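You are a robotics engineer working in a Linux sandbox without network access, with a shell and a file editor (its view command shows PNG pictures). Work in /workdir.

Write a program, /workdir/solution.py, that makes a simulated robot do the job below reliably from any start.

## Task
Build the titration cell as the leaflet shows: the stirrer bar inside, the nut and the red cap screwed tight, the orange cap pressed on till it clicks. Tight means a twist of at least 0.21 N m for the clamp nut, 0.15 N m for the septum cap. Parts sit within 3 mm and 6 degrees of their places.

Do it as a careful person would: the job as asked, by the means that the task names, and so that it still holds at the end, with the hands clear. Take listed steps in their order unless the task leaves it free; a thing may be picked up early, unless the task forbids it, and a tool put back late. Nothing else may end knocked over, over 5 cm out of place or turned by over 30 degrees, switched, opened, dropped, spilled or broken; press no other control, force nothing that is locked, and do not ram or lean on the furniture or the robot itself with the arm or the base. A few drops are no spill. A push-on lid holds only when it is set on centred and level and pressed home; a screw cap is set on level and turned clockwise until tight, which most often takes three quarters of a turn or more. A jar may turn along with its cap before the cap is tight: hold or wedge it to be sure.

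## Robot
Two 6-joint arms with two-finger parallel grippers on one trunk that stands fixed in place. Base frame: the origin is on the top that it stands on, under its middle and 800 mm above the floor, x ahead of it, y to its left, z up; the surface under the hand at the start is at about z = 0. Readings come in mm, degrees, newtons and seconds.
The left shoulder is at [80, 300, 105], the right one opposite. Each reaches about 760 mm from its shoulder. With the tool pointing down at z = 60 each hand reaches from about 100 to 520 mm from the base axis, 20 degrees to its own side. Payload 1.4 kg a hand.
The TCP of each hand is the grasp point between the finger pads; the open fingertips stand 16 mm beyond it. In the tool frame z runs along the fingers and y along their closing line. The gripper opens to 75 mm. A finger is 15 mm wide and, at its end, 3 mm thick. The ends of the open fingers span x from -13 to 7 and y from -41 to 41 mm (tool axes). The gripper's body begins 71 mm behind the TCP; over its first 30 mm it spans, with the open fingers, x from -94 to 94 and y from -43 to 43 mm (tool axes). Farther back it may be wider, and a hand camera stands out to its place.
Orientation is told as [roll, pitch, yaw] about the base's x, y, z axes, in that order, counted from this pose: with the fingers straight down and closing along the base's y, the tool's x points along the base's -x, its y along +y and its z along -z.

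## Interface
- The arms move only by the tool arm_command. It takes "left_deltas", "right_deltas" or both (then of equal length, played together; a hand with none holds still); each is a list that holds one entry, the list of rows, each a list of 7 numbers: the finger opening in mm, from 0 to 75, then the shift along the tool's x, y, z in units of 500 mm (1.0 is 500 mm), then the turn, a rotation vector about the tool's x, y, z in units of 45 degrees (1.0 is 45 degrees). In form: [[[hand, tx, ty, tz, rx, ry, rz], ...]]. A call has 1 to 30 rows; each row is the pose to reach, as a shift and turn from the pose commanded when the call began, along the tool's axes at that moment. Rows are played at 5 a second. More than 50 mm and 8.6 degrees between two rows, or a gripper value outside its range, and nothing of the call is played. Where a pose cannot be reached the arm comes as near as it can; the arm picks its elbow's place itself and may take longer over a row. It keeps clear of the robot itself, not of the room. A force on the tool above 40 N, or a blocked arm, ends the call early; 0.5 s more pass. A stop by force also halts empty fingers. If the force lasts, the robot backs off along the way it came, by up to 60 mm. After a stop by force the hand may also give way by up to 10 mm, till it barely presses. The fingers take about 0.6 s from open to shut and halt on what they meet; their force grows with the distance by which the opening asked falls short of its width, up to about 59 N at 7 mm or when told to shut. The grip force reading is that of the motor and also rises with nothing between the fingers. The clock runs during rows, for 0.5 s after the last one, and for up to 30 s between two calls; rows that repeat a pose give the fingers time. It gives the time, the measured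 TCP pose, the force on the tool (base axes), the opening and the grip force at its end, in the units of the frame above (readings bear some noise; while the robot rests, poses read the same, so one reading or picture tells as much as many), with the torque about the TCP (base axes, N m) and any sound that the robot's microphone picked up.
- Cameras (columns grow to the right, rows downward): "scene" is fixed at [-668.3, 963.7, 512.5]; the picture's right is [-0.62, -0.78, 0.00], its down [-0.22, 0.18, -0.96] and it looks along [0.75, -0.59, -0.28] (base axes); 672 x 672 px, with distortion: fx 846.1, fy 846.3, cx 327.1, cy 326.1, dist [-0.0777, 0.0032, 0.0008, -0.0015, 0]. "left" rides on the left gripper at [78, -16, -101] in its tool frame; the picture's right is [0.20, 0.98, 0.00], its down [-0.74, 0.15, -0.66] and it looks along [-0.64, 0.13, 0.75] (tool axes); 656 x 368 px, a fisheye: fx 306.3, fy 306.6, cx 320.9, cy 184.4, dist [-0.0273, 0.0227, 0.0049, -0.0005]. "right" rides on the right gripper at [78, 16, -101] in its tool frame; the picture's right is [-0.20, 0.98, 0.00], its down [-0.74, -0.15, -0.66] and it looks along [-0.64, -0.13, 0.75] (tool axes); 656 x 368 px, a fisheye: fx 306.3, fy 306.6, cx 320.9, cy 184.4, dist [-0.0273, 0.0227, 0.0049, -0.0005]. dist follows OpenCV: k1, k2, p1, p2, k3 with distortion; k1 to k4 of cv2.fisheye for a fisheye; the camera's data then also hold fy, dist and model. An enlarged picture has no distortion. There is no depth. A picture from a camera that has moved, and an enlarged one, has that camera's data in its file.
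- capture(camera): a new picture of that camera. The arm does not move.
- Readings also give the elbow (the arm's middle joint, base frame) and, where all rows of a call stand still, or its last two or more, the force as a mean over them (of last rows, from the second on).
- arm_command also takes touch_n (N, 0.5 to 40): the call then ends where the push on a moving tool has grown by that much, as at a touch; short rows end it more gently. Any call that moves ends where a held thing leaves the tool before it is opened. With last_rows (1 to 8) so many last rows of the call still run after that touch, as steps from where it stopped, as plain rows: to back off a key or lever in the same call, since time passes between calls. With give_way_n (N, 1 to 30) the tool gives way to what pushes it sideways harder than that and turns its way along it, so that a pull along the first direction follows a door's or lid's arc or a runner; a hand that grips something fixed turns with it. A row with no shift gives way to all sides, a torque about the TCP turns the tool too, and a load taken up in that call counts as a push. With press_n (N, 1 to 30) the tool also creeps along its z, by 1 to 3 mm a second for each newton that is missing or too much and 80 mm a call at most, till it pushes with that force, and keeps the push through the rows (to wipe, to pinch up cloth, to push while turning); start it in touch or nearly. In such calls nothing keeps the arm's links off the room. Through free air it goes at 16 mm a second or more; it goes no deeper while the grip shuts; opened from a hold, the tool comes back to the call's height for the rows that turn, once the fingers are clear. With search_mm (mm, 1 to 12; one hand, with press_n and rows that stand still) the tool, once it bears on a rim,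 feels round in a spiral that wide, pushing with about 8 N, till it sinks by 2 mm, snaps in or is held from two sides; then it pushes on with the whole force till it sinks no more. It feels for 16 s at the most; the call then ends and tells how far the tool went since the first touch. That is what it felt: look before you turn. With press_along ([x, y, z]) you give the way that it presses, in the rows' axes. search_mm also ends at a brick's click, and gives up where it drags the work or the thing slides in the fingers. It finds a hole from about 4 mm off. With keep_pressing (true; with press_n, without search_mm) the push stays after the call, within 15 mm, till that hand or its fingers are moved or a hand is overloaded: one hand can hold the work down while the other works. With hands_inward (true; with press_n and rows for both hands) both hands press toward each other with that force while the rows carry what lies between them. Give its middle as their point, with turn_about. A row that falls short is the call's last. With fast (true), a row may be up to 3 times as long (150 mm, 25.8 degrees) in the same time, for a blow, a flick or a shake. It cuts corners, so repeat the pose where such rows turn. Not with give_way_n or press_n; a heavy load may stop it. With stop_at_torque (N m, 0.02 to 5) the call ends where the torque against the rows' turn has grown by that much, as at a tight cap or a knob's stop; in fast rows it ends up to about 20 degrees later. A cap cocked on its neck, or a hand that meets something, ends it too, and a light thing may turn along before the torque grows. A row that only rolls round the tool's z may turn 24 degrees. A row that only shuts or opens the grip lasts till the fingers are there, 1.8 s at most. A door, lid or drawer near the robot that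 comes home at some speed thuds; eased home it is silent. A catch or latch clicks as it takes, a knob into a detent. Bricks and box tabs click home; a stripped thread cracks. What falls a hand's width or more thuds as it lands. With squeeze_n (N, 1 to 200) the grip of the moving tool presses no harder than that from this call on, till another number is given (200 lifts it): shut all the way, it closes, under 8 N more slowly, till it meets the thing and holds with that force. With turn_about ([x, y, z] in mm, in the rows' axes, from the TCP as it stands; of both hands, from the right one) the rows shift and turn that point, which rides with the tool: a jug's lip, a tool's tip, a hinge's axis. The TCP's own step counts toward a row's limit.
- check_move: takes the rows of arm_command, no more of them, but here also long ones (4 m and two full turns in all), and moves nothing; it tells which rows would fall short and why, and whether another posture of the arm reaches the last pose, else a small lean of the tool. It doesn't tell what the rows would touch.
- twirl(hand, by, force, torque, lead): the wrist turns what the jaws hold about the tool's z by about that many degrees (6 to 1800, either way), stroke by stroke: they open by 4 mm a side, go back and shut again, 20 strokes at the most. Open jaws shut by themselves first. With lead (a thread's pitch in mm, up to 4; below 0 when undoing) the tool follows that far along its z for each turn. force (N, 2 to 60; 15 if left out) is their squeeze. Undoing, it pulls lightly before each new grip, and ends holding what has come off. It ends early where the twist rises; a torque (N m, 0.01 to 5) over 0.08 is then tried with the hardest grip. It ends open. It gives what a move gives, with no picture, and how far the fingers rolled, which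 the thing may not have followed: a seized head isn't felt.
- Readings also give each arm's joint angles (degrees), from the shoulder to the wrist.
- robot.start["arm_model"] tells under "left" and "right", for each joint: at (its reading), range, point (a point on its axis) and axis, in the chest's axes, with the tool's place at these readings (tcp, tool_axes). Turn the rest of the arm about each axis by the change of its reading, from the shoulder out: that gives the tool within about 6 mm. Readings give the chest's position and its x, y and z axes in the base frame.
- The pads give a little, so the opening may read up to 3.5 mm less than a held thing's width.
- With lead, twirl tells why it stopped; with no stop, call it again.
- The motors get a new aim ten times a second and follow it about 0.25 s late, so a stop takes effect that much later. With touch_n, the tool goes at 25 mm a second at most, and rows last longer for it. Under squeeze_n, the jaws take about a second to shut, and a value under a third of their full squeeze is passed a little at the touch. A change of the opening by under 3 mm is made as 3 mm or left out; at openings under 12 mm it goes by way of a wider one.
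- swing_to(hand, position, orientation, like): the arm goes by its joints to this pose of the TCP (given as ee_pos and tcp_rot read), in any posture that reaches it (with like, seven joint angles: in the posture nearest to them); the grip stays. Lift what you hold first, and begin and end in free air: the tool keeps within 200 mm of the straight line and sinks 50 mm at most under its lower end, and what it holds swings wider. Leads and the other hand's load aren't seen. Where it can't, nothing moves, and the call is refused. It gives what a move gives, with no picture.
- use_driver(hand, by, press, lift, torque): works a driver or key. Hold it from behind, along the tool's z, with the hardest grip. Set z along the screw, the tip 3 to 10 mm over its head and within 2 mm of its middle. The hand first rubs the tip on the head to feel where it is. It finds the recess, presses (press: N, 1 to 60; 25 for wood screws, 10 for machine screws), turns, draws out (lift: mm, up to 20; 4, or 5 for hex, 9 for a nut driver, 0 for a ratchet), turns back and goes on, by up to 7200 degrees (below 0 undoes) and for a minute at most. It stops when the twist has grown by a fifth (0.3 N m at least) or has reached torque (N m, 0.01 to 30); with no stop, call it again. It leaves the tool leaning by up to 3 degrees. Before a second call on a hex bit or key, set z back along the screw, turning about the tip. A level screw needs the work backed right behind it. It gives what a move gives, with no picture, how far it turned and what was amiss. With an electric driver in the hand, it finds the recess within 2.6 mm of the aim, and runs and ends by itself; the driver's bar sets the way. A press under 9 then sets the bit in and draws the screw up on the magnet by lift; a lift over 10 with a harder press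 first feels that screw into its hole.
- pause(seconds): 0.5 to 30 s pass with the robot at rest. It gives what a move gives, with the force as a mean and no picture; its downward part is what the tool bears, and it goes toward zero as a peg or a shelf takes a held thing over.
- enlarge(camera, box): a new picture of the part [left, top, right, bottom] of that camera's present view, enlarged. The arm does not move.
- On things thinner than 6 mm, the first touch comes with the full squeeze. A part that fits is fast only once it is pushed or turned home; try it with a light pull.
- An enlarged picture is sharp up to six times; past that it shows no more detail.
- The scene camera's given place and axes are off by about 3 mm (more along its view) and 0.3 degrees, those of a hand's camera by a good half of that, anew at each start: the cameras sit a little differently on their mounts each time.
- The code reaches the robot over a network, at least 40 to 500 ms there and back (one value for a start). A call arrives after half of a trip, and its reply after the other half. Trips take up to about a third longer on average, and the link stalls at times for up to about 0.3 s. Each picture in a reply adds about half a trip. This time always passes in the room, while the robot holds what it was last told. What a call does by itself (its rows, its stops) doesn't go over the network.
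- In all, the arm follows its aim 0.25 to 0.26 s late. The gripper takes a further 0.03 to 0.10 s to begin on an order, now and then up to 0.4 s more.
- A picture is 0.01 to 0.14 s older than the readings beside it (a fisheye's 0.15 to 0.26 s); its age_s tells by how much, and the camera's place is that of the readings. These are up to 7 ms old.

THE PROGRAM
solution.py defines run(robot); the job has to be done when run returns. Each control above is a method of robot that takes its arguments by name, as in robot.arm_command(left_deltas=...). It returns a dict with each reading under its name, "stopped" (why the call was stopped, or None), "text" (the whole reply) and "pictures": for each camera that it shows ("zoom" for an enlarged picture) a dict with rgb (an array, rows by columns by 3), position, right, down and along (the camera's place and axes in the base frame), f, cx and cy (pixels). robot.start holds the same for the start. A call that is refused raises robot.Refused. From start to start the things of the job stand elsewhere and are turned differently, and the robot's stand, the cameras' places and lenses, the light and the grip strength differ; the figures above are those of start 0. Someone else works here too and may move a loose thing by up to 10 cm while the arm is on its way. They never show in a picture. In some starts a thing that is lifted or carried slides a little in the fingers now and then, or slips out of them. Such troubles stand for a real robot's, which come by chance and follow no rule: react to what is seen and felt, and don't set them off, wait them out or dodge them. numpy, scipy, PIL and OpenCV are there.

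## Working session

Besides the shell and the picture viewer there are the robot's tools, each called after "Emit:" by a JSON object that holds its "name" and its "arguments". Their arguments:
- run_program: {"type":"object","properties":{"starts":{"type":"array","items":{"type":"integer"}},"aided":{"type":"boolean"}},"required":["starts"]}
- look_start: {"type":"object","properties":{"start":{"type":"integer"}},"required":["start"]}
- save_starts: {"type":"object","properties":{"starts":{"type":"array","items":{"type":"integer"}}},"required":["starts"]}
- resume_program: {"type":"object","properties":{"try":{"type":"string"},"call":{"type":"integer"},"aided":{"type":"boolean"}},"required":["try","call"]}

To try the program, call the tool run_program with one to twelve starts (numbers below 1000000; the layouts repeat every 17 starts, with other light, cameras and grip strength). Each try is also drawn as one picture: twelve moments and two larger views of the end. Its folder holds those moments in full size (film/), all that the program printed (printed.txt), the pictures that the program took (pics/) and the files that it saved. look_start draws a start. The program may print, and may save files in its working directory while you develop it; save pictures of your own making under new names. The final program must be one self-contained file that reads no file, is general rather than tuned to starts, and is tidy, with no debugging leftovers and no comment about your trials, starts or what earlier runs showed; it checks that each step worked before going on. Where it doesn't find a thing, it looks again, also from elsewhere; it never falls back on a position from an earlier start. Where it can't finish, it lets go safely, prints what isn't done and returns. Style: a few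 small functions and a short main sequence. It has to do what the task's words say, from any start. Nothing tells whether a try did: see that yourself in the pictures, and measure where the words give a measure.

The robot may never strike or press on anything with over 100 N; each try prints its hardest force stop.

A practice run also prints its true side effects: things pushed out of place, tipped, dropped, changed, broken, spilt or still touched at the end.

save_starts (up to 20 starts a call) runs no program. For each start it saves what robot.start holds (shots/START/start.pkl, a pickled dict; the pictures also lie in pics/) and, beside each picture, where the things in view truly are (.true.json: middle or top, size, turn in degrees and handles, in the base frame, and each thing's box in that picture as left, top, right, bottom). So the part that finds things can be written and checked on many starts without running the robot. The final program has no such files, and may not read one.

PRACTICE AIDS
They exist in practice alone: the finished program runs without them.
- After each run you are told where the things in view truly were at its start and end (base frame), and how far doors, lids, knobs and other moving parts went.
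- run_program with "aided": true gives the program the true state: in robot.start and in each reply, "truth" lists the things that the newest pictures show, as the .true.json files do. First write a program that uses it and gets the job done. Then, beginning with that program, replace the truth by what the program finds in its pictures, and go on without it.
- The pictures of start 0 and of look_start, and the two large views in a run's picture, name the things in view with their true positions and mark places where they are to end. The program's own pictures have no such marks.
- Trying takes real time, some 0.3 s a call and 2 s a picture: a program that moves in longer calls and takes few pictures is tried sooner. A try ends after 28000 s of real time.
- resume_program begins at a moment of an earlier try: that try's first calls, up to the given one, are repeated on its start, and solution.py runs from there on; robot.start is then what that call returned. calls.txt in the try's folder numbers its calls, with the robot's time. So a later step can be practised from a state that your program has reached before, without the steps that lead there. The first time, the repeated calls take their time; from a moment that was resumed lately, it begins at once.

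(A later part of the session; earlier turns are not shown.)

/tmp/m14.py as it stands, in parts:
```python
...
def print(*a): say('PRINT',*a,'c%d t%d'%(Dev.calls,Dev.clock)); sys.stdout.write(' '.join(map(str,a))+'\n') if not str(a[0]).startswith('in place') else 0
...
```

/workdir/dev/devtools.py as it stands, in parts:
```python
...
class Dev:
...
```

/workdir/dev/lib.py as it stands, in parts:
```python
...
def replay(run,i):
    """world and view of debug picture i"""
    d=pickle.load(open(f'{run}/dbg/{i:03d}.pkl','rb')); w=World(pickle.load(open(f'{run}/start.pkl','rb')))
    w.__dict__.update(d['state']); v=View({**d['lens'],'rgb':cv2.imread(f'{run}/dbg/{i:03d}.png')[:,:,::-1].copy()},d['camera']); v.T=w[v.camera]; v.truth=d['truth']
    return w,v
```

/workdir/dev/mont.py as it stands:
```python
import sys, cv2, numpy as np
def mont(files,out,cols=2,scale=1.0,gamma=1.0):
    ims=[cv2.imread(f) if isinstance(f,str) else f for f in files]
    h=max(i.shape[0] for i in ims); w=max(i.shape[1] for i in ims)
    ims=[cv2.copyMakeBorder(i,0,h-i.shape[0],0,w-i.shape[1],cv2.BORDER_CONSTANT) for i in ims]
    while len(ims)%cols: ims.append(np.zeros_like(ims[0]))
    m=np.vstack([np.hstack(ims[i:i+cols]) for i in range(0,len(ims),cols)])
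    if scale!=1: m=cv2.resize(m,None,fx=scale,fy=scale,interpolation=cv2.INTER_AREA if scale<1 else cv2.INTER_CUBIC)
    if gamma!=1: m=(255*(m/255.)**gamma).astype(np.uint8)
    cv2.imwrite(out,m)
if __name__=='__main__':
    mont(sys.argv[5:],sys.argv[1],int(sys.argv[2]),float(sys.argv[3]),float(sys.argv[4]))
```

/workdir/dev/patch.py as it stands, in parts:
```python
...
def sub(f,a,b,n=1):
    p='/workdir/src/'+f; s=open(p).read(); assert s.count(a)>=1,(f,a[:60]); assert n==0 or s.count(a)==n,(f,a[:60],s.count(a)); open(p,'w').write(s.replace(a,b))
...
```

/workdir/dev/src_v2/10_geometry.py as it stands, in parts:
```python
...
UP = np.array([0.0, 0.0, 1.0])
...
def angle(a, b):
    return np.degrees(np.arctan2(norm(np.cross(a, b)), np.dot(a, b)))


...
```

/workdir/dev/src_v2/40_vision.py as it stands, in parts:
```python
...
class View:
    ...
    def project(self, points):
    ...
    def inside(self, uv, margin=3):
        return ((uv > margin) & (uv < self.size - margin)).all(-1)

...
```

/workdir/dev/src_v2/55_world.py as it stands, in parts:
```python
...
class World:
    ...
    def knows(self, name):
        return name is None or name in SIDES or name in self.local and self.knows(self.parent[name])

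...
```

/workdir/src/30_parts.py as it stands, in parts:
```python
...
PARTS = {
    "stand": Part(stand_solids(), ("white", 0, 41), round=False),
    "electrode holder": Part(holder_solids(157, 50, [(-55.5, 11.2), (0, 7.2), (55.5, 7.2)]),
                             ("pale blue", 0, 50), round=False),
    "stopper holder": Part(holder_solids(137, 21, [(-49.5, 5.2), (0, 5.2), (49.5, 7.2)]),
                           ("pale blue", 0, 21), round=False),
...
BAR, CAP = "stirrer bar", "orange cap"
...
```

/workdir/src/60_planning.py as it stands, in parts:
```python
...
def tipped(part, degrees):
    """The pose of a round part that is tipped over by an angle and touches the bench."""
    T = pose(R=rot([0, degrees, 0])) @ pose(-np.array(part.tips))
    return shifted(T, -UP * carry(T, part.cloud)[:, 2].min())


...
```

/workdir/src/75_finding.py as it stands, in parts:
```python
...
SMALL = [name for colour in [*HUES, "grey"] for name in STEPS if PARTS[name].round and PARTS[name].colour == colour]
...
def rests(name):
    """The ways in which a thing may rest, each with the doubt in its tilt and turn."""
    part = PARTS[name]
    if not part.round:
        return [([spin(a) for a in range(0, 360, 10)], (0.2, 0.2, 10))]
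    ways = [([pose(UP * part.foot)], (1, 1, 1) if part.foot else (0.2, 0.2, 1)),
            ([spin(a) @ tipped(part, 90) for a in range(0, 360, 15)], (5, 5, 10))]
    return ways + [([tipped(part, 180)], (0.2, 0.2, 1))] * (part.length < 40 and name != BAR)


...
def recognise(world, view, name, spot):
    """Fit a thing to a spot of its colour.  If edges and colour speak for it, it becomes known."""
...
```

```bash
cd /workdir && cat src/10_geometry.py src/30_parts.py src/55_world.py
```

```text
"""Builds the titration cell of the leaflet with two arms and their hand cameras.

Every part is a solid of known shape.  Its pose is measured by fitting the edges of that shape
to camera pictures, and the arms are steered by what the cameras see.  Units: mm, degrees, N.
"""
import itertools

import cv2
import numpy as np
from scipy.spatial import ConvexHull, cKDTree
from scipy.spatial.transform import Rotation

# ---------------------------------------------------------------- poses (4 x 4 matrices)

UP = np.array([0.0, 0.0, 1.0])
STAR = np.vstack([np.eye(3), -np.eye(3)])
FINGERS_DOWN = np.diag([-1.0, 1.0, -1.0])
inv, norm = np.linalg.inv, np.linalg.norm


def unit(v):
    return np.asarray(v, float) / (norm(v, axis=-1, keepdims=True) + 1e-12)


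def rot(vector):
    """The rotation matrix of a rotation vector in degrees."""
    return cv2.Rodrigues(np.radians(np.array(vector, float)))[0]


def rotvec(R):
    return np.degrees(Rotation.from_matrix(R[:3, :3]).as_rotvec())


def pose(place=(0, 0, 0), R=np.eye(3)):
    T = np.eye(4)
    T[:3, :3], T[:3, 3] = R, place
    return T


def spin(degrees):
    return pose(R=rot([0, 0, degrees]))


def carry(T, points):
    """The points as placed by one pose, or by each pose of a stack."""
    if T.ndim > 2:
        return points @ T[:, :3, :3].swapaxes(1, 2) + T[:, None, :3, 3]
    return np.asarray(points, float) @ T[:3, :3].T + T[:3, 3]


def shifted(T, by):
    return pose(by) @ T


def nudged(T, step):
    """T shifted by step[:3] and turned about its own origin by step[3:], in outer axes."""
    return pose(T[:3, 3] + step[:3], rot(step[3:]) @ T[:3, :3])


def gap(A, B):
    """The step that nudges A into B."""
    return np.r_[B[:3, 3] - A[:3, 3], rotvec(B[:3, :3] @ A[:3, :3].T)]


def lever(offset):
    """Turns a step about one point into the same step about a point that much farther on."""
    M = np.eye(6)
    M[:3, 3:] = np.radians(np.cross(offset, np.eye(3)))
    return M


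def swing(a, b):
    """The smallest rotation vector that turns direction a into direction b."""
    axis = np.cross(a, b)
    return unit(axis) * np.degrees(np.arctan2(norm(axis), np.dot(a, b)))


def angle(a, b):
    return np.degrees(np.arctan2(norm(np.cross(a, b)), np.dot(a, b)))


def wrap(degrees):
    return (degrees + 180) % 360 - 180


def circle(n):
    a = np.arange(n) * 2 * np.pi / n
    return np.c_[np.cos(a), np.sin(a), np.zeros(n)]



# ---------------------------------------------------------------- the parts and the hands

class Part:
    """A thing on the bench.  Its origin is under its foot, with z along its axis.

    mark: the colour by which it is spotted, and between which heights its last solid has it.
    grip: its width where it is held, and the point of that axis to which the fingertips reach down.
    seat: the part that takes it, its place there, and how far it slides in.
    push: the most force that it may need to go in.
    rest: how high it rests in its seat before it is screwed down or clicked on.
    twist: the torque (N m) at which it is tight.
    foot: how high it stands in its holder.
    """

    def __init__(self, solids, mark, grip=None, seat=None, push=0, rest=0, twist=0, foot=0, round=True):
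        self.solids, self.round, self.foot = solids, round, foot
        self.push, self.rest, self.twist = push, rest, twist
        self.width, self.tips = grip or (None, None)
        self.host, self.seat, self.travel = seat or (None, None, None)
        coarse = skin(solids, 8)
        self.size, self.middle = norm(np.ptp(coarse, axis=0)) / 2, (coarse.min(0) + coarse.max(0)) / 2
        step = 2 if self.size < 200 else 8
        self.cloud, self.hull, paint = skin(solids, step), corners(coarse), skin(solids[-1:], step)
        self.length = self.cloud[:, 2].max()
        self.colour, low, high = mark
        self.paint = corners(paint[(paint[:, 2] >= low) & (paint[:, 2] <= high)])
        self.mark = (self.paint.min(0) + self.paint.max(0)) / 2
        self.mark_radius = np.sqrt(np.sort(np.ptp(self.paint, axis=0))[1:].prod()) / 2


def port(at, top, outer, bore):
    """A socket on the lid: a tube with a broken outer edge and a funnel into its bore."""
    return Lathe([(outer, 20.4), (outer, top - 0.5), (outer - 0.5, top), (bore + 1.2, top),
                  (bore, top - 1.2), (bore, top - 12)], at, smooth=[5])


def rim(radius, height, at):
    return Lathe([(radius, height + 0.1), (radius, height)], at, smooth=[1])


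def lid_solids():
    ear = circle(32) * 15 + [0, 66, 0]
    plate = [circle(64) * 48.7 + UP * 6.3, circle(64) * 49 + UP * 20.4, ear + UP * 6.3, ear + UP * 20.4]
    return [Block(np.vstack(plate)), Lathe([(0, 0), (49, 0), (49, 15)], smooth=[2]), rim(4.35, 20.4, (0, 66)),
            port((0, 0), 38.4, 15, 10.3), port((0, -31), 46.4, 8, 4.1),
            port((22, 20), 32.4, 9.4, 6.2), port((-22, 20), 32.4, 9.4, 6.2)]


def stand_solids():
    return [Lathe([(42.25, 65), (42.25, 112), (38.75, 112)], clear=True, smooth=[0]),
            Lathe([(8, 41), (8, 112), (4, 112), (4, 133), (3, 134), (0, 134)], (0, 66)),
            Lathe([(46, 41), (46, 49), (0, 49)]), box((-70, -68.3, 0), (70, 87.7, 41), 4.3)]


def holder_solids(length, height, holes):
    corner = (length / 2, 19), (length / 2 - 3, 22)
    block = [(a * x, b * y, z) for x, y in corner for a in (-1, 1) for b in (-1, 1) for z in (0, height)]
    return [rim(radius, height, (x, 0)) for x, radius in holes] + [Block(block)]


def leaflet_solids():
    sheet = [(x, y + d, z) for x in (-210, 210) for y, z in ((-96, 0), (90, 265)) for d in (0, 2)]
    return [box((-210, -90, 0), (210, 96, 1)), Block(sheet)]


def turned(*profile):
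    return Lathe([(0, profile[0][1]), *profile, (0, profile[-1][1])])


PARTS = {
    "stand": Part(stand_solids(), ("white", 0, 41), round=False),
    "electrode holder": Part(holder_solids(157, 50, [(-55.5, 11.2), (0, 7.2), (55.5, 7.2)]),
                             ("pale blue", 0, 50), round=False),
    "stopper holder": Part(holder_solids(137, 21, [(-49.5, 5.2), (0, 5.2), (49.5, 7.2)]),
                           ("pale blue", 0, 21), round=False),
    "leaflet": Part(leaflet_solids(), ("paper", 0, 265), round=False),
    "stirrer bar": Part([turned((2, 0), (4, 2), (4, 28), (2, 30))], ("grey", 10, 30),
                        grip=(8, (0, 0, 17)), seat=("stand", (0, 0, 64), 48)),
    "lid": Part(lid_solids(), ("blue", 20, 33),
                grip=(16, (0, -31, 29)), seat=("stand", (0, 0, 105.7), 22), push=10, round=False),
    "clamp nut": Part([turned((4.4, 1), (5.4, 0), (8.2, 0), (8.7, 0.5), (8.7, 5), (13.5, 5), (14, 5.5), (14, 16.6),
                              (13.6, 17), (4.45, 17))], ("brass", 5, 17),
                      grip=(28, (0, 0, 5)), seat=("lid", (0, 66, 20.4), 8), push=5, rest=7.4, twist=0.21),
    "septum": Part([turned((3.2, 0), (4, 0.7), (4, 6.1), (7.5, 6.1), (7.5, 15.2), (6.7, 16))], ("grey", 6, 16),
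                   grip=(15, (0, 0, 8)), seat=("lid", (0, -31, 40.3), 6), push=20),
    "red cap": Part([turned((8.3, 1.1), (9.6, 0), (12.45, 0), (12.5, 16.5), (12.5, 17.5), (12.45, 20.5), (12, 21),
                            (3.45, 21))], ("red", 0, 21),
                    grip=(25, (0, 0, 7)), seat=("lid", (0, -31, 39.3), 17), push=5, rest=4.1, twist=0.15),
    "yellow stopper": Part([turned((5.2, 0), (6, 0.8), (6, 14.1), (9, 14.1), (9, 30.5), (7.5, 32))], ("yellow", 14, 32),
                           grip=(18, (0, 0, 20)), seat=("lid", (22, 20, 18.4), 14), push=20),
    "blue electrode": Part([turned((6, 0), (6, 76.5)),
                            turned((8.5, 76.5), (8.5, 107), (6.5, 109), (4.5, 109), (4.5, 118))], ("blue", 76, 109),
                           grip=(17, (0, 0, 92)), seat=("lid", (-22, 20, -44.1), 76.5), push=20, foot=6),
    "green electrode": Part([turned((9.1, 0), (10.1, 1.2), (10.1, 72)),
                             turned((13, 72), (12.9, 97.9), (7.7, 98), (6.1, 96.7))], ("green", 72, 98),
                            grip=(26, (0, 0, 86)), seat=("lid", (0, 0, -33.6), 72), push=20),
    "drying tube": Part([turned((5.1, 0), (5.9, 0.8), (5.9, 13)), Lathe([(9.5, 13), (9.55, 63)], clear=True),
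                         turned((7.65, 15.7), (7.65, 50.4))], ("tan", 15, 51),
                        grip=(19, (0, 0, 42)), seat=("green electrode", (0, 0, 85), 13), push=15, foot=37),
    "orange cap": Part([turned((9.6, 1.1), (10.9, 0), (12, 0), (12.5, 0.45), (12.5, 9.45), (12.5, 14), (10.5, 16))],
                       ("orange", 0, 16),
                       grip=(25, (0, 0, 4)), seat=("drying tube", (0, 0, 55), 8), push=35, rest=2),
}
STEPS = [name for name in PARTS if PARTS[name].host]
BAR, CAP = "stirrer bar", "orange cap"


def finger(sign):
    def hull(*sections):
        return Block([(x, sign * y, z) for z, back, thick in sections for x in (back, 7) for y in (0, thick)])
    return [hull((15.5, -4, 3), (-13, -35, 7), (-28, -55, 13)), hull((-28, -55, 13), (-40, -90, 18), (-70, -95, 25))]


SIDES = {"left": 1, "right": -1}
FINGERS = {sign: finger(sign) for sign in (-1, 1)}
PALMS = {side: [box((-94, -43, -80), (7, 43, -55)), Lathe([(30, -170), (30, -80)], (-44, 0)),
                box((76, -18 * sign - 12, -124), (100, -18 * sign + 12, -103)),
                box((-14, -18 * sign - 5, -120), (76, -18 * sign + 5, -110))] for side, sign in SIDES.items()}
PAD = np.array([-1.0, 0, 8])
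MOUNTS = [([Lathe([(48, 0), (48, 45), (28, 45), (28, 120)])], pose()),
          ([Lathe([(20, 0), (20, 600)])], pose(UP * 100, rot([0, -19, 0])))] + [
    ([Lathe([(48, 0), (53, 60), (53, 152), (0, 152)]), box((-38, -102, -1), (38, 102, 2))], pose((60, 300 * sign, 0)))
    for sign in SIDES.values()]
FIXTURES = np.vstack([carry(T, skin(solids, 6)) for solids, T in MOUNTS])


# ---------------------------------------------------------------- what is where

FLAWS = np.r_[1.5, 2, 2, 3, 2, 2, [0.7] * 4, 2, 2, 3]  # joint offsets, sag, shift of the base
DRIFT = np.r_[[1.0] * 3, [0.3] * 3]                    # what else changes from posture to posture
SEEN, FOUND, CLEAR = 0.35, 0.42, 0.55                  # shares of a thing's edges that fit a picture


def spread(mm, degrees):
    return np.diag(np.square(np.r_[np.broadcast_to(mm, 3), np.broadcast_to(degrees, 3)]))


class World:
    """A Kalman filter over the arms' flaws, the cameras' mounts and the poses of the things.

    Each thing and camera is kept relative to its parent: the bench (None), a hand or a thing.
    """

    def __init__(self, start):
        self.links = {side: Linkage(start, side) for side in SIDES}
        self.flaws = {side: np.zeros(len(FLAWS) + 6) for side in SIDES}
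        self.read = {side: tool_pose(start, side) for side in SIDES}
        self.opening = {side: start[side + "_opening"] for side in SIDES}
        self.parent, self.local, self.slot, size = {}, {}, {}, 0
        self.snags = {side: [] for side in SIDES}  # tool poses at which something went wrong
        for name in [*SIDES, *(side + " camera" for side in SIDES), *PARTS]:
            self.slot[name] = slice(size, size + (len(FLAWS) + 6 if name in SIDES else 6))
            size = self.slot[name].stop
        self.P = np.zeros((size, size))
        for side, sign in SIDES.items():
            self.P[self.slot[side], self.slot[side]] = np.diag(np.r_[FLAWS, DRIFT] ** 2)
            mount = inv(self.read[side]) @ View(start["pictures"][side]).T
            self.put(side + " camera", pose((77.7, -16.1 * sign, -101), mount[:3, :3]), spread(1, 0.25), side)

    @property
    def things(self):
        return [name for name in PARTS if self.knows(name)]

    def knows(self, name):
        return name is None or name in SIDES or name in self.local and self.knows(self.parent[name])

    def put(self, name, local, doubt, parent=None):
        slot = self.slot[name]
        self.parent[name], self.local[name] = parent, local
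        self.P[slot], self.P[:, slot] = 0, 0
        self.P[slot, slot] = doubt

    def forget(self, name):
        self.local.pop(name, None)

    def loosen(self, name, doubt):
        self.P[self.slot[name], self.slot[name]] += doubt

    def true_tool(self, side, read):
        """Where a hand truly is at a reading, and how that depends on the arm's flaws."""
        link, flaws = self.links[side], self.flaws[side]
        q = link.solve(read)[0][0]
        plain, points, axes = link.forward(q)
        load = np.cross(UP, carry(plain, [-30, 0, -100]) - points)
        bend = np.c_[np.eye(6), np.diag((load * axes).sum(1) / 300)[:, 1:5]]
        T, points, axes = link.forward(q + bend @ flaws[:10])
        T = nudged(shifted(T @ inv(plain) @ read, flaws[10:13]), flaws[13:])
        joints = np.c_[np.radians(np.cross(axes, T[:3, 3] - points)), axes].T
        return T, np.c_[joints @ bend, np.eye(6)[:, :3], np.eye(6)]

    def reading_for(self, side, T):
        read = T
        for _ in range(4):
            read = read @ inv(self.true_tool(side, read)[0]) @ T
        return read

    def locate(self, name):
        """A pose, and how errors of the state nudge it."""
        J = np.zeros((6, len(self.P)))
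        if name is None:
            return np.eye(4), J
        if name in SIDES:
            T, J[:, self.slot[name]] = self.true_tool(name, self.read[name])
            return T, J
        base, J = self.locate(self.parent[name])
        T = base @ self.local[name]
        J = lever(T[:3, 3] - base[:3, 3]) @ J
        J[:, self.slot[name]] += np.kron(np.eye(2), base[:3, :3])
        return T, J

    def __getitem__(self, name):
        return self.locate(name)[0]

    def against(self, name, other):
        """A pose, and how errors of the state nudge it as seen from another."""
        (T, J), (base, K) = self.locate(name), self.locate(other)
        return T, J - lever(T[:3, 3] - base[:3, 3]) @ K

    def hand_over(self, name, parent):
        """From now on the thing moves with another parent."""
        (T, J), base, F = self.against(name, parent), self[parent], np.eye(len(self.P))
        F[self.slot[name]] = np.kron(np.eye(2), base[:3, :3].T) @ J
        self.parent[name], self.local[name], self.P = parent, inv(base) @ T, F @ self.P @ F.T

    def moved(self, side, read, opening):
        step = gap(self.read[side], read)
        kept = np.exp(-norm(step[:3]) / 300 - norm(step[3:]) / 60)
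        drift = slice(self.slot[side].stop - 6, self.slot[side].stop)
        self.flaws[side][-6:] *= kept
        self.P[drift] *= kept
        self.P[:, drift] *= kept
        self.P[drift, drift] += np.diag(DRIFT ** 2) * (1 - kept ** 2)
        self.read[side], self.opening[side] = read, opening

    def learn(self, J, doubt, step, H):
        """Take in a fit that moved a pose by `step`, from a prior `doubt`, with information H."""
        gain = self.P @ J.T
        change = gain @ np.linalg.solve(doubt, step)
        self.P = self.P - gain @ np.linalg.solve(np.eye(6) + H @ doubt, H) @ gain.T
        self.P = (self.P + self.P.T) / 2
        for side in SIDES:
            self.flaws[side] += change[self.slot[side]]
        for name in self.local:
            self.local[name] = nudged(self.local[name], change[self.slot[name]])

    def constrain(self, name, rows, misses, tolerances):
        """Take in that a thing's own pose has to change by `misses` along the given rows."""
        J, rows = np.eye(len(self.P))[self.slot[name]], rows / np.array(tolerances)[:, None]
        doubt, H = J @ self.P @ J.T, rows.T @ rows
        self.learn(J, doubt, np.linalg.solve(inv(doubt) + H, rows.T @ np.divide(misses, tolerances)), H)

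    def arm_bodies(self, side, T):
        fingers = [(FINGERS[sign], T @ pose([0, sign * self.opening[side] / 2, 0])) for sign in FINGERS]
        return [(PALMS[side][:2], T)] + fingers + self.links[side].bodies(T)

    def both_arms(self):
        return [body for side in SIDES for body in self.arm_bodies(side, self[side])]

    def screens(self, eye, target, radius, without=None):
        """The bodies near the line from the eye to a ball around a target."""
        found, ray = [], target - eye
        for name in self.things:
            T = self[name]
            middle = carry(T, PARTS[name].middle)
            share = np.clip((middle - eye) @ ray / (ray @ ray), 0, 1)
            if name != without and norm(eye + share * ray - middle) < PARTS[name].size + share * radius + 5:
                found.append((PARTS[name].solids, T))
        return found

    def reach(self, name, camera):
        """How far across a camera's line of sight a thing may be from where it is expected."""
        T, J = self.against(name, camera)
        middle = carry(T, PARTS[name].middle)
        ray = unit(middle - self[camera][:3, 3])
        across = (np.eye(3) - np.outer(ray, ray)) @ lever(middle - T[:3, 3])[:3] @ J
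        return min(3 * np.sqrt(np.linalg.eigvalsh(across @ self.P @ across.T)[-1]), 80)

    def shows(self, view, name):
        """Set a view up for a thing; returns the share of it that should be in plain sight."""
        part, T = PARTS[name], self[name]
        view.T = self[view.camera]
        view.screens = self.screens(view.eye, carry(T, part.middle), part.size, name) + self.both_arms()
        return view.shown(carry(T, part.cloud[::len(part.cloud) // 100]))

    def match(self, view, name, strict=False, blur=None):
        """Fit a thing to a picture.  Returns how well it fits (0 to 1), and what `learn` takes."""
        self.shows(view, name)
        part, (T, J) = PARTS[name], self.against(name, view.camera)
        middle = carry(T, part.middle)
        ray, doubt, reach = middle - view.eye, J @ self.P @ J.T, self.reach(name, view.camera)
        bias = spread(0.1 + part.size / 600, 0.1 + 6 / part.size)
        bias[:3, :3] += np.outer(ray, ray) * (0.005 + 0.15 / part.size) ** 2
        doubt = doubt + lever(T[:3, 3] - middle) @ bias @ lever(T[:3, 3] - middle).T
        cell = 0.3 + min(part.size / 40, reach / 8)
        starts = [T] if blur or reach < 2.5 else [T] + seek(view, part.solids, [T], reach + 2, cell)
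        best = (0, None)
        for start in starts:
            fitted, H, share = fit(view, part.solids, start, T, doubt, blur or max(1.3, 1.5 * cell), strict)
            step = gap(T, fitted)
            share /= 1 + (step @ np.linalg.solve(doubt, step) / 50) ** 2
            if share > best[0]:
                best = (share, (J, doubt, step, H))
        return best

    def measure(self, view, name, least=SEEN, strict=False):
        """Learn from a picture of a thing, if it shows.  Where it fits badly, the filter may be too sure."""
        (share, lesson), sure = self.match(view, name, strict), self.P.copy()
        if share < CLEAR and (self.parent[name] in SIDES or self.shows(view, name) > 0.6):
            self.unsettle(name)
            second = self.match(view, name, strict)
            if second[0] > max(share + 0.08, FOUND):
                share, lesson = second
            else:
                self.P = sure
        if share > least:
            self.learn(*lesson)
        return share > least

    def unsettle(self, name):
        """Allow for both hands, and a thing that is not seated, being some millimetres off."""
        if self.parent[name] not in PARTS:
            self.loosen(name, spread(3, 2.5) if self.parent[name] or PARTS[name].round else spread(1.5, 0.7))
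        for side in SIDES:
            drift = slice(self.slot[side].stop - 6, self.slot[side].stop)
            self.P[drift, drift] += np.diag(2 * DRIFT) ** 2
```

```bash
cd /workdir && cat dev/patch.py dev/mk.sh dev/final.sh dev/main12.py dev/main14.py dev/t64.py dev/t58.py dev/all56.sh
```

```text
import re
def sub(f,a,b,n=1):
    p='/workdir/src/'+f; s=open(p).read(); assert s.count(a)>=1,(f,a[:60]); assert n==0 or s.count(a)==n,(f,a[:60],s.count(a)); open(p,'w').write(s.replace(a,b))
def fn(f,name,new,indent=''):
    """replace a whole def"""
    p='/workdir/src/'+f; s=open(p).read(); m=re.search(r'^%sdef %s\(.*?(?=^\n+(%s)?\S|\Z)'%(indent,name,indent),s,re.S|re.M); assert m,name
    rest=s[m.end():]
    open(p,'w').write(s[:m.start()]+(new.strip('\n')+'\n'+rest if new else rest.lstrip('\n')))
#!/bin/bash
cd /workdir; cat src/*.py dev/devtools.py "$@" > solution.py; python3 -c "
import ast;ast.parse(open('solution.py').read())"
#!/bin/bash
# builds the deliverable: the sources alone, two blank lines between the sections
cd /workdir; python3 - <<'PY'
import glob,ast
s='\n\n\n'.join(open(f).read().strip('\n') for f in sorted(glob.glob('src/*.py')))+'\n'
ast.parse(s); open('solution.py','w').write(s)
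PY
_run=run
def wrap_log(fn,after=None,before=None):
    f=globals()[fn]
    def g(*a,**k):
        if before: before(*a)
        r=f(*a,**k)
        if after: after(r,*a)
        return r
    globals()[fn]=g
def print(*a): say('PRINT',*a,'c%d t%d'%(Dev.calls,Dev.clock)); sys.stdout.write(' '.join(map(str,a))+'\n') if not str(a[0]).startswith('in place') else 0
def st(tag): return lambda r,rig,side,name,*a: status(rig,side,name,tag+(' %s'%r if isinstance(r,(bool,np.bool_)) else ' %.2f'%r if isinstance(r,float) else ''))
wrap_log('survey',lambda r,rig: say('SURVEY %d calls %d pics %.0fs'%(Dev.calls,Dev.n,Dev.clock),errors(rig.world)))
wrap_log('install',lambda r,rig,name: say('truth',Dev.truth.get(name),np.array(off_seat(rig.world,name)) if rig.world.knows(name) else ''),lambda rig,name: (say('==',name,'c%d'%Dev.calls),setattr(Dev,'name',name)))
wrap_log('plan_move',lambda r,w,name,*a: say('no plan',name) if not r else say('plan',r[0],'lean %.0f'%angle(r[1][:3,2],-UP),'stop',None if r[3] is None else (r[3][:3,3],r[3][:3,2]),'air',r[2]-PARTS[name].width))
wrap_log('take',lambda r,rig,name: say('held',rig.world.local[name][:3,3],rig.world.local[name][:3,2],rig.reply[r+'_opening']))
wrap_log('bring',lambda r,rig,side,name: say('hands',r[1]))
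for fn in ('align','lower','push_home','regrip','tighten'): wrap_log(fn,st(fn))
wrap_log('press',lambda r,rig,side,p,f: status(rig,side,Dev.name,'pressed %d'%f),lambda rig,side,p,f: status(rig,side,Dev.name,'seen'))
wrap_log('let_go',lambda r,rig,side,name,p: say('let go',name,p,'c%d'%Dev.calls))
wrap_log('inspect',lambda r,rig,name: say('inspect',name,r,'c%d'%Dev.calls))
wrap_log('stroke_range',lambda r,*a: say('range',r))
def _sw(r,rig,side,axis,deg,step):
    if deg<0: say('  turn %.1f did %.1f tw %.2f'%(deg,gap(Dev.before,rig.world[side])[5],twist(rig,side,axis)),r,rig.reply[side+'_wrist_force'],rig.reply[side+'_finger_force'])
wrap_log('swing_hand',_sw,lambda rig,side,*a: setattr(Dev,'before',rig.world[side]))
wrap_log('find_again',lambda r,rig,name,near: say('refound',name,*([rig.world[name][:3,3],rig.world[name][:3,2]] if rig.world.knows(name) else ['NOT']),Dev.known.get(name),'c%d'%Dev.calls))
_play=Rig.play
def play(self,side,poses,rest=0,**o):
    r=_play(self,side,poses,rest,**o)
    if norm(self.reply[side+'_wrist_force'])>9: say('   F',Dev.calls,self.reply[side+'_wrist_force'],'lag',gap(self.world.read[side],self.aim[side]))
    return r
Rig.play=play
def run(robot):
    _run(instrument(robot))
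wrap_log('routes',lambda r,w,side,*a: say('   ? no route',side,a[-1],'c%d'%Dev.calls) if not r else 0)
exec_src=None
def tilt_of(T): return angle(T[:3,2],UP)
def report(rig,name,tag):
    w=rig.world; t=Dev.known.get(name,{})
    say('STATE',tag,name,'est tilt %.0f'%tilt_of(w[name]),carry(w[name],PARTS[name].middle),'true tilt',t.get('tilt'),t.get('centre'),'yaw',t.get('yaw'),'axis %.0f'%heading(w[name][:3,2]),'p%d c%d t%d'%(Dev.n,Dev.calls,Dev.clock))
    tt=t.get('tilt',0)
    if abs(tt-90)>60 and abs(tt-tilt_of(w[name]))>40:
        say('CORRECT',name); c=carry(w[name],PARTS[name].middle); way=tipped(PARTS[name],180*(tt>90))
        w.put(name,shifted(way,(c-carry(way,PARTS[name].middle))*[1,1,0]),spread((5,5,.5),.5)); inspect(rig,name)
    return tt
_stop=stopovers; _rg=rate_grasps; MODE={'tip':None,'ends':False}
def stopovers(world,name,T,pick,place):
    if MODE['tip'] is None: return _stop(world,name,T,pick,place)
    side=[list(SIDES)[pick.max((1,2)).argmax()]]
    return [pose(s)@spin(a)@tipped(PARTS[name],MODE['tip']) for s in free_spots(Room(world,[name]),25,side) for a in (0,90,180,270)]
def rate_grasps(*a):
    r=_rg(*a); return r*(abs(LEANS)==90)[:,None] if MODE['ends'] else r
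_te=tell_ends
def tell_ends(rig,name):
    say('ENDS',name,'from p%d'%(Dev.n+1),'first tilt %.0f'%tilt_of(rig.world[name]),'true',Dev.known.get(name,{}).get('tilt')); _te(rig,name)
def step(rig,name,tag,tip=None,ends=False):
    MODE.update(tip=tip,ends=ends); Dev.name=name
    try:
        move(rig,name,True)
        if tip==158: pass
    except Mishap as e:
        print(tag,e); MODE.update(tip=None,ends=False); free_hands(rig); take_stock(rig,name)
    MODE.update(tip=None,ends=False)
    return report(rig,name,tag)
def run(robot):
    rig=Rig(instrument(robot)); w=rig.world
    for side in SIDES: rig.shift(side,UP*15); rig.park(side)
    survey(rig)
    five=['clamp nut','septum','red cap','yellow stopper',CAP]; k=int(abs(w['stand'][0,3])/7)%5; out=[]
    for j,name in enumerate((five+five)[k:k+3]):
        try:
            t=tilt_of(w[name]); o=name
            if t<30: t=step(rig,name,'A',58 if name=='septum' else 72); o+=' A%.0f'%t
            if 60<t<120: t=step(rig,name,'B',145 if name=='septum' else 158); o+=' B%.0f'%t
            if t>150: t=step(rig,name,'C'); o+=' C%.0f'%t
            if 60<t<120 and j==0: t=step(rig,name,'D',None,True); o+=' D%.0f'%t
            print(o)
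        except (Stuck,Mishap) as e: print(name,e)
        free_hands(rig)
src=open('/workdir/dev/t18.py').read().replace("exec(open(sys.argv[1]).read())","""
def find_again(rig,name,near):
    T=rig.world[name]; d=90*round(angle(T[:3,2],UP)/90); rig.world.put(name,pose(T[:3,3]*[1,1,0])@spin(heading(T[:3,2]))@tipped(PARTS[name],d),spread(1,1)); Dev.known[name]={'tilt':d}
def lower(rig,side,name,floor,slow): rig.shift(side,UP*(floor+6-rig.world[name][2,3]))
exec(open(sys.argv[1]).read())""")
exec(src)
exec(open('/workdir/dev/lib.py').read())
run='runs/030_start309'; tiles=[]
for i in range(208,256):
    w,v=replay(run,i); t=v.truth.get('stand')
    if not t or v.lens.get('model')!='fisheye': continue
    T=truth_pose(t)[1]; w.forget('stand'); sp=spots(w,v,PARTS['stand'])[:5]
    near=[k for k,s in enumerate(sp) if norm(s[:2]-T[:2,3])<70]
    w.put('stand',T,spread(4,2)); sh=w.shows(v,'stand'); m=w.match(v,'stand',True)[0]
    v.screens=w.both_arms(); bare=v.shown(carry(T,PARTS['stand'].cloud[::50])); w.forget('stand')
    for k in near[:1]: recognise(w,v,'stand',sp[k])
    print(i,'dist %.0f'%norm(v.eye-T[:3,3]),'spot',near,len(sp),'shown %.2f bare %.2f share %.2f'%(sh,bare,m),w.knows('stand'),flush=True)
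#!/bin/bash
cd /workdir; export OMP_NUM_THREADS=1 OPENBLAS_NUM_THREADS=1
printf '%s\n' "$@" | xargs -P2 -I{} sh -c "python3 dev/t56.py /workdir/dev/main12.py {} 2>&1 | grep -v -E 'Warning|_mean|ret =|tight:|clicked:' > /tmp/a56_{}.txt"
for s in "$@"; do cut -c1-150 /tmp/a56_$s.txt | tail -n 7; done
```

```bash
cd /workdir && cat dev/lib.py dev/devtools.py dev/t37.py; ls runs | tail -20; ls runs/033_start410 | head; cat dev/t63.py
```

```text
import glob, json, pickle, sys
sys.path.insert(0,'/workdir/dev')
for _f in sorted(glob.glob(__import__('os').environ.get('SRC','/workdir/src')+'/*.py')):
    exec(compile(open(_f).read(),_f,'exec'))
exec(compile(open('/workdir/dev/devtools.py').read(),'devtools','exec'))
from mont import mont
np.set_printoptions(precision=2,suppress=True,linewidth=160)
def loadpic(stem):
    p=json.load(open(stem+'.json')); p['rgb']=cv2.imread(stem+'.png')[:,:,::-1].copy(); return p
def shape_report(items,solids,blur=0.3,free=(1,1,1,1),minn=15):
    """items: [(view,T)] -> per circle / wall least-squares corrections"""
    acc={}
    for view,T in items:
        eye=carry(inv(T),view.eye); scale=view.scale(T[:3,3]); R=T[:3,:3]
        for si,s in enumerate(solids):
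            for gi,(p,al,out) in enumerate(s.edges(eye,max(0.7,3/scale))):
                P=carry(T,p); uv=view.project(P); keep=view.inside(uv)
                keep[keep]=~hidden(view.eye,carry(T,p+.2*out)[keep],[(solids,T)]+view.screens)
                if keep.sum()<1: continue
                p,al,P,uv,out=p[keep],al[keep],P[keep],uv[keep],out[keep]
                nr=unit(view.project(P+.1*al@R.T)-uv)[:,::-1]*[1,-1]; sg=max(blur*scale,.9)
                off,cl=view.crossings(uv,nr,int(3*sg)+1); pull=cl*np.exp(-.5*(off/sg)**2)
                j=pull.argmax(1); ii=np.arange(len(j)); miss=off[ii,j]; w=pull[ii,j]
                a=np.einsum('nij,nj->ni',view.slopes(P),nr)@R
                if isinstance(s,Lathe):
                    rad=unit((p-s.at)*[1,1,0]); key=(si,'c',*s.profile[s.corners[gi]]) if gi<len(s.corners) else (si,'w',round(float(norm((p-s.at)[:,:2],axis=1).mean()),1),round(float(p[:,2].mean())))
                else: continue
                J=np.c_[(a*rad).sum(1),a[:,2],a[:,0],a[:,1]]*free
                acc.setdefault(key,[]).append(np.c_[J,miss,w])
    for key in sorted(acc):
        A=np.vstack(acc[key]); J,m,w=A[:,:4],A[:,4],A[:,5]
        if len(A)<minn: continue
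        x=np.linalg.solve(J.T@(J*w[:,None])+np.eye(4)*30,J.T@(w*m))
        print(key[0],key[1],'%5.1f %5.1f'%key[2:],'n%5d found %.2f'%(len(A),w.mean()),'dr,dz,dx,dy',x.round(2))
EXTRA={0:{'stirrer bar':(400,-80)},4:{'stirrer bar':(430,-330)},7:{'stirrer bar':(400,-250)},8:{'septum':(400,-380)}}
def true_world(s):
    from lay import layout
    w=World(pickle.load(open(f'/workdir/shots/{s%17}/start.pkl','rb')))
    for t in layout(s).values(): w.put(*truth_pose(t),spread(1,1))
    for n,p in EXTRA.get(s%17,{}).items(): w.put(n,pose([*p,0]),spread(1,1))
    return w
def replay(run,i):
    """world and view of debug picture i"""
    d=pickle.load(open(f'{run}/dbg/{i:03d}.pkl','rb')); w=World(pickle.load(open(f'{run}/start.pkl','rb')))
    w.__dict__.update(d['state']); v=View({**d['lens'],'rgb':cv2.imread(f'{run}/dbg/{i:03d}.png')[:,:,::-1].copy()},d['camera']); v.T=w[v.camera]; v.truth=d['truth']
    return w,v
def heading(v): return np.degrees(np.arctan2(v[1], v[0]))


# ---- development only
import json, pickle, sys, time, os
np.set_printoptions(precision=1,suppress=True,linewidth=200)
LONG={'titration stand':'stand','cell lid':'lid','blue indicator electrode':'blue electrode','green generator electrode':'green electrode','septum cap':'red cap','drying tube cap':'orange cap'}
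def truth_pose(t):
    n=LONG.get(t['name'],t['name']); off={'stand':9.7,'lid':16}.get(n,0); h=t['size'][2]
    return n,pose(t['centre'])@spin(t['yaw'])@pose(R=rot([t['tilt'],0,0]))@pose([0,-off,-h/2 if t['tilt'] else t['foot_top_z'][0]-t['centre'][2]])
def overlay(view,bodies,k=1,step=1.0,im=None):
    if im is None: im=cv2.resize(view.rgb[:,:,::-1].copy(),None,fx=k,fy=k,interpolation=cv2.INTER_CUBIC)
    for solids,T in bodies:
        _,uv,_=view.outline(solids,T,max(step,6/k/view.scale(T[:3,3])))
        for u,v in uv: cv2.circle(im,(int(((u+.5)*k-.5)*16),int(((v+.5)*k-.5)*16)),10,(255,0,255),-1,cv2.LINE_AA,4)
    return im
class Dev:
    n=0; clock=0; calls=0; truth={}; known={}; quiet=False; verbose=True; log=None
import builtins
def say(*a): builtins.print(*a,file=Dev.log,flush=True)
class Spy:
    def __init__(s,r): s.r=r; s.start=r.start; s.Refused=r.Refused
    def __getattr__(s,k):
        def f(**kw):
            r=getattr(s.r,k)(**kw); Dev.calls+=1
            if k!='check_move': Dev.truth={LONG.get(t['name'],t['name']):t for t in r.get('truth',[])}
            Dev.known.update(Dev.truth); Dev.clock=r.get('clock',Dev.clock)
            ex=[l for l in r['text'].split('\n') if not l.startswith(('left_','right_','chest','clock','left joints','right joints','stops so far','head pan'))]
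            if k=='arm_command':
                with open('trace.pkl','ab') as fh: pickle.dump((Dev.calls,kw,{a:b for a,b in r.items() if a not in('pictures','text')}),fh)
            if k=='arm_command' and ex: say('   !',Dev.calls,ex)
            if k=='check_move' and 'short' in r['text']: say('   ?',Dev.calls,r['text'][:200])
            return r
        return f
def instrument(robot):
    Dev.log=open('log.txt','w'); os.makedirs('dbg',exist_ok=True)
    pic,match,learn=Rig.picture,World.match,World.learn
    def picture(self,side,points=None):
        v=pic(self,side,points); Dev.n+=1; v.id=Dev.n; v.im=v.rgb[:,:,::-1].copy()
        w=self.world; state=dict(flaws=w.flaws,read=w.read,opening=w.opening,parent=w.parent,local=w.local,P=w.P.astype(np.float64))
        cv2.imwrite('dbg/%03d.png'%v.id,v.im)
        pickle.dump(dict(state=state,lens={k:x for k,x in v.lens.items() if k!='rgb'},camera=v.camera,truth=Dev.truth,call=Dev.calls),open('dbg/%03d.pkl'%v.id,'wb'))
        return v
    def m(self,view,name,*a,**k):
        share,les=match(self,view,name,*a,**k)
        if Dev.quiet: return share,les
        if les is not None:
            T=nudged(self[name],les[2])
            if share>SEEN*0.6: overlay(view,[(PARTS[name].solids,T)],im=view.im); cv2.imwrite('dbg/%03d.jpg'%view.id,view.im)
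            t=Dev.truth.get(name); err=(carry(self[name],PARTS[name].middle*[0,1,1])-t['centre']) if t else ''
            say('  p%d %s %s %.2f'%(view.id,view.camera[0],name,share),les[2],'chi %.0f'%(les[2]@np.linalg.solve(les[1],les[2])),'est-true',err,t['tilt'] if t else '')
        else: say('  p%d %s %s none'%(view.id,view.camera[0],name))
        return share,les
    Rig.picture,World.match=picture,m
    ident=recognise
    def identify_(world,view,name,spot):
        Dev.quiet=True; ident(world,view,name,spot); Dev.quiet=False; t=Dev.known.get(name); ok=world.knows(name)
        if ok or t and norm(spot[:2]-t['centre'][:2])<30: say('  i%d %s %s'%(view.id,name,'FOUND' if ok else 'no'),spot.round(),t['centre'] if t else '')
        if ok: overlay(view,[(PARTS[name].solids,world[name])],im=view.im); cv2.imwrite('dbg/%03d.jpg'%view.id,view.im)
    globals()['recognise']=identify_
    pickle.dump({k:v for k,v in robot.start.items()},open('start.pkl','wb'))
    return Spy(robot)
def status(rig,side,name,tag=''):
    if not rig.world.knows(name) or not rig.world.knows(PARTS[name].host): return
    w=rig.world; r=rig.reply; S=seat_pose(w,name); T=w[name]
    say(' ',tag,'c%d'%Dev.calls,'off seat',T[:3,3]-S[:3,3],'tilt %.1f'%angle(T[:3,2],S[:3,2]),'lag',gap(w.read[side],rig.aim[side]),'F',r[side+'_wrist_force'],r[side+'_torque'],'q4 %.0f'%r[side+'_joint angles'][4] if side+'_joint angles' in r else '','g',r[side+'_opening'])
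def aided_start(rig):
    w=rig.world
    for t in rig.robot.start['truth']:
        n,T=truth_pose(t); w.put(n,T,spread((.5,.5,.2),(.2,.2,1) if upright(T) else 2))
    for side in SIDES: rig.shift(side,UP*15); rig.park(side)
    for side in SIDES:
        eyes=[]
        for k in range(2):
            g=viewpoint(w,side,carry(w['stand'],PARTS['stand'].hull[::5]),300,[robot_cloud(w,other(side),w[other(side)])],eyes,'stand')
            rig.travel(side,g); rig.look(side,['stand']); eyes.append(w[side+' camera'][:3,3])
        rig.park(side); say(side,w.flaws[side])
def errors(w):
    mid=lambda T,n: carry(T,PARTS[n].middle); c=np.median([mid(w[n],n)-mid(truth_pose(Dev.known[n])[1],n) for n in w.things if n in Dev.known],0); out='common %s'%c.round()
    for n,p in PARTS.items():
        if n not in w.things: out+=' MISSING:'+n; continue
        if n not in Dev.known: out+=' ?'+n; continue
        T=truth_pose(Dev.known[n])[1]; e=carry(w[n],p.middle)-carry(T,p.middle)-c; a=abs(angle(w[n][:3,2],UP)-Dev.known[n]['tilt']) if p.round else abs(gap(w[n],T)[5])
        out+=' %s:%.0f'%(n[:3],norm(e)) if norm(e)<9 and a<6 else ' BAD:%s%s/%.0f'%(n,e.round(),a)
    return out
"""smoke test of the survey and recovery code on the stand-in"""
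exec(open('/workdir/dev/fake.py').read())
os.makedirs('/tmp/dryS',exist_ok=True); os.chdir('/tmp/dryS'); f=Fake(1); tw=true_world(1); rig=Rig(instrument(f)); POSTS=POSTS[:1]
for s in SIDES: rig.park(s)
for n in tw.things:
    if n not in ('septum',): rig.world.put(n,tw[n],spread(1,1))
cnt=[0]; _m=World.measure
def meas(s,*a): _m(s,*a); cnt[0]+=1; return cnt[0]!=30
World.measure=meas; _sc=scan
def scan(rig,side,names):
    v=_sc(rig,side,names)
    if cnt[0]>25:
        for n in missing(rig.world,names): rig.world.put(n,tw[n],spread(1,1))
    return v
survey(rig); print(rig.world.things,Dev.calls); take_stock(rig,'stirrer bar'); print(Dev.calls)
032_start319
032_start320
032_start321
032_start322
032_start323
032_start324
032_start325
032_start327
032_start328
032_start329
032_start330
032_start334
033_start400
033_start401
033_start402
033_start404
033_start405
033_start407
033_start408
033_start410
calls.txt
dbg
film
film.png
log.txt
pics
printed.txt
solution.py
start.pkl
trace.pkl
exec(open('/workdir/dev/lib.py').read())
part=PARTS['clamp nut']
def locate(stem,solids):
    v=View(loadpic('runs/032_start322/pics/'+stem)); m=tint(v,'brass')>.5; yy,xx=np.nonzero(m)
    p=v.lens; d=v.T[:3,:3]@np.array([(xx.mean()-p['cx'])/p['f'],(yy.mean()-p['cy'])/p['f'],1]); c=on_ray(v.eye,v.eye+d,10)
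    way=tipped(part,180); best=None
    for k in np.arange(.86,1.15,.04):
        T=shifted(way,v.eye+(c-v.eye)*k-carry(way,part.middle))
        for S in seek(v,solids,[T],8,.6,2):
            F,H,sh=fit(v,solids,S,S,spread(4,4),1.3,False)
            if best is None or sh>best[0]: best=(sh,F)
    return v,best[1],best[0]
solids=[turned(*eval(sys.argv[1]))]
items=[locate(s,solids) for s in ('562_zoom','566_zoom','568_zoom','540_zoom','543_zoom','546_zoom','549_zoom')]
builtins.print([round(i[2],2) for i in items]); shape_report([i[:2] for i in items[:3]],solids,blur=.5,free=(1,1,0,0))
ims=[]
for v,T,_ in items[1:4:2]:
    u=v.project(carry(T,part.middle)); r=int(19*v.scale(T[:3,3])); k=600/(2*r); im=overlay(v,[(solids,T)],k=k); x,y=(u*k).astype(int)
    ims.append(np.pad(im,((300,300),(300,300),(0,0)))[y:y+600,x:x+600])
cv2.imwrite('/tmp/a.png',np.hstack(ims))
```

```bash
cd /workdir && python3 - <<'PY'
exec(open('/workdir/dev/patch.py').read())
sub('75_finding.py','''    return ways + [([tipped(part, 180)], (0.2, 0.2, 1))] * (part.length < 40 and name != BAR)
''','''    if part.length < 40 and name != BAR:
        ways.append(([tipped(part, 180)], (0.2, 0.2, 1)))
    return ways
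''')
PY
cat > dev/t65.py <<'PY'
"""smoke test: rests / recognise / tell_ends for all parts on replayed pictures"""
exec(open('/workdir/dev/lib.py').read())
import time
for n in PARTS:
    if n!='leaflet': builtins.print(n,[len(p) for p,_ in rests(n)])
run='runs/030_start309'; Dev.log=sys.stdout
for i in range(21,75):
    w,v=replay(run,i)
    if v.lens.get('model')=='fisheye': continue
    for n in SMALL:
        t=v.truth.get(n)
        if not t or w.knows(n): continue
        c=np.array(t['centre']); uv=v.project(c[None])
        if not v.inside(uv,100)[0]: continue
        t0=time.time(); recognise(w,v,n,c+[0,0,PARTS[n].mark[2]-PARTS[n].middle[2]])
        builtins.print(i,n,w.knows(n),*( [round(angle(w[n][:3,2],UP)),t['tilt']] if w.knows(n) else []),'%.1fs'%(time.time()-t0))
PY
OMP_NUM_THREADS=1 python3 dev/t65.py 2>&1 | tail -40; cat runs/033_start410/log.txt | cut -c1-170 | grep -v '^  p' | head -70
```

```text
stand [36]
electrode holder [36]
stopper holder [36]
stirrer bar [1, 24]
lid [36]
clamp nut [1, 24, 1]
septum [1, 24, 1]
red cap [1, 24, 1]
yellow stopper [1, 24, 1]
blue electrode [1, 24]
green electrode [1, 24]
drying tube [1, 24]
orange cap [1, 24, 1]
23 blue electrode True 1 0 0.6s
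23 drying tube True 1 0 0.6s
24 septum True 0 0 0.7s
25 stirrer bar True 0 0 0.4s
25 septum True 0 0 0.7s
37 red cap True 0 0 1.0s
38 orange cap True 0 0 1.0s
39 green electrode True 0 0 0.6s
40 clamp nut True 0 0 0.9s
41 clamp nut True 0 0 0.9s
42 clamp nut True 0 0 0.9s
  i1 lid FOUND [312. 570.  26.] [287.0, 553.0, 24.0]
  i3 electrode holder FOUND [ 372. -100.   25.] [381.0, -110.0, 25.0]
  i3 stopper holder no [246. -83.  10.] [260.0, -90.0, 11.0]
  i4 stand FOUND [334. 108.  21.] [340.0, 150.0, 67.0]
  i4 stopper holder FOUND [246. -68.  10.] [260.0, -90.0, 11.0]
inspect lid True c85
inspect stand False c91
inspect electrode holder True c96
inspect stopper holder True c100
  i48 stand no [319. 181.  21.] [328.0, 200.0, 67.0]
  i57 red cap FOUND [265. 301.  10.] [263.0, 299.0, 11.0]
  i65 orange cap FOUND [377.  39.   8.] [375.0, 41.0, 8.0]
```

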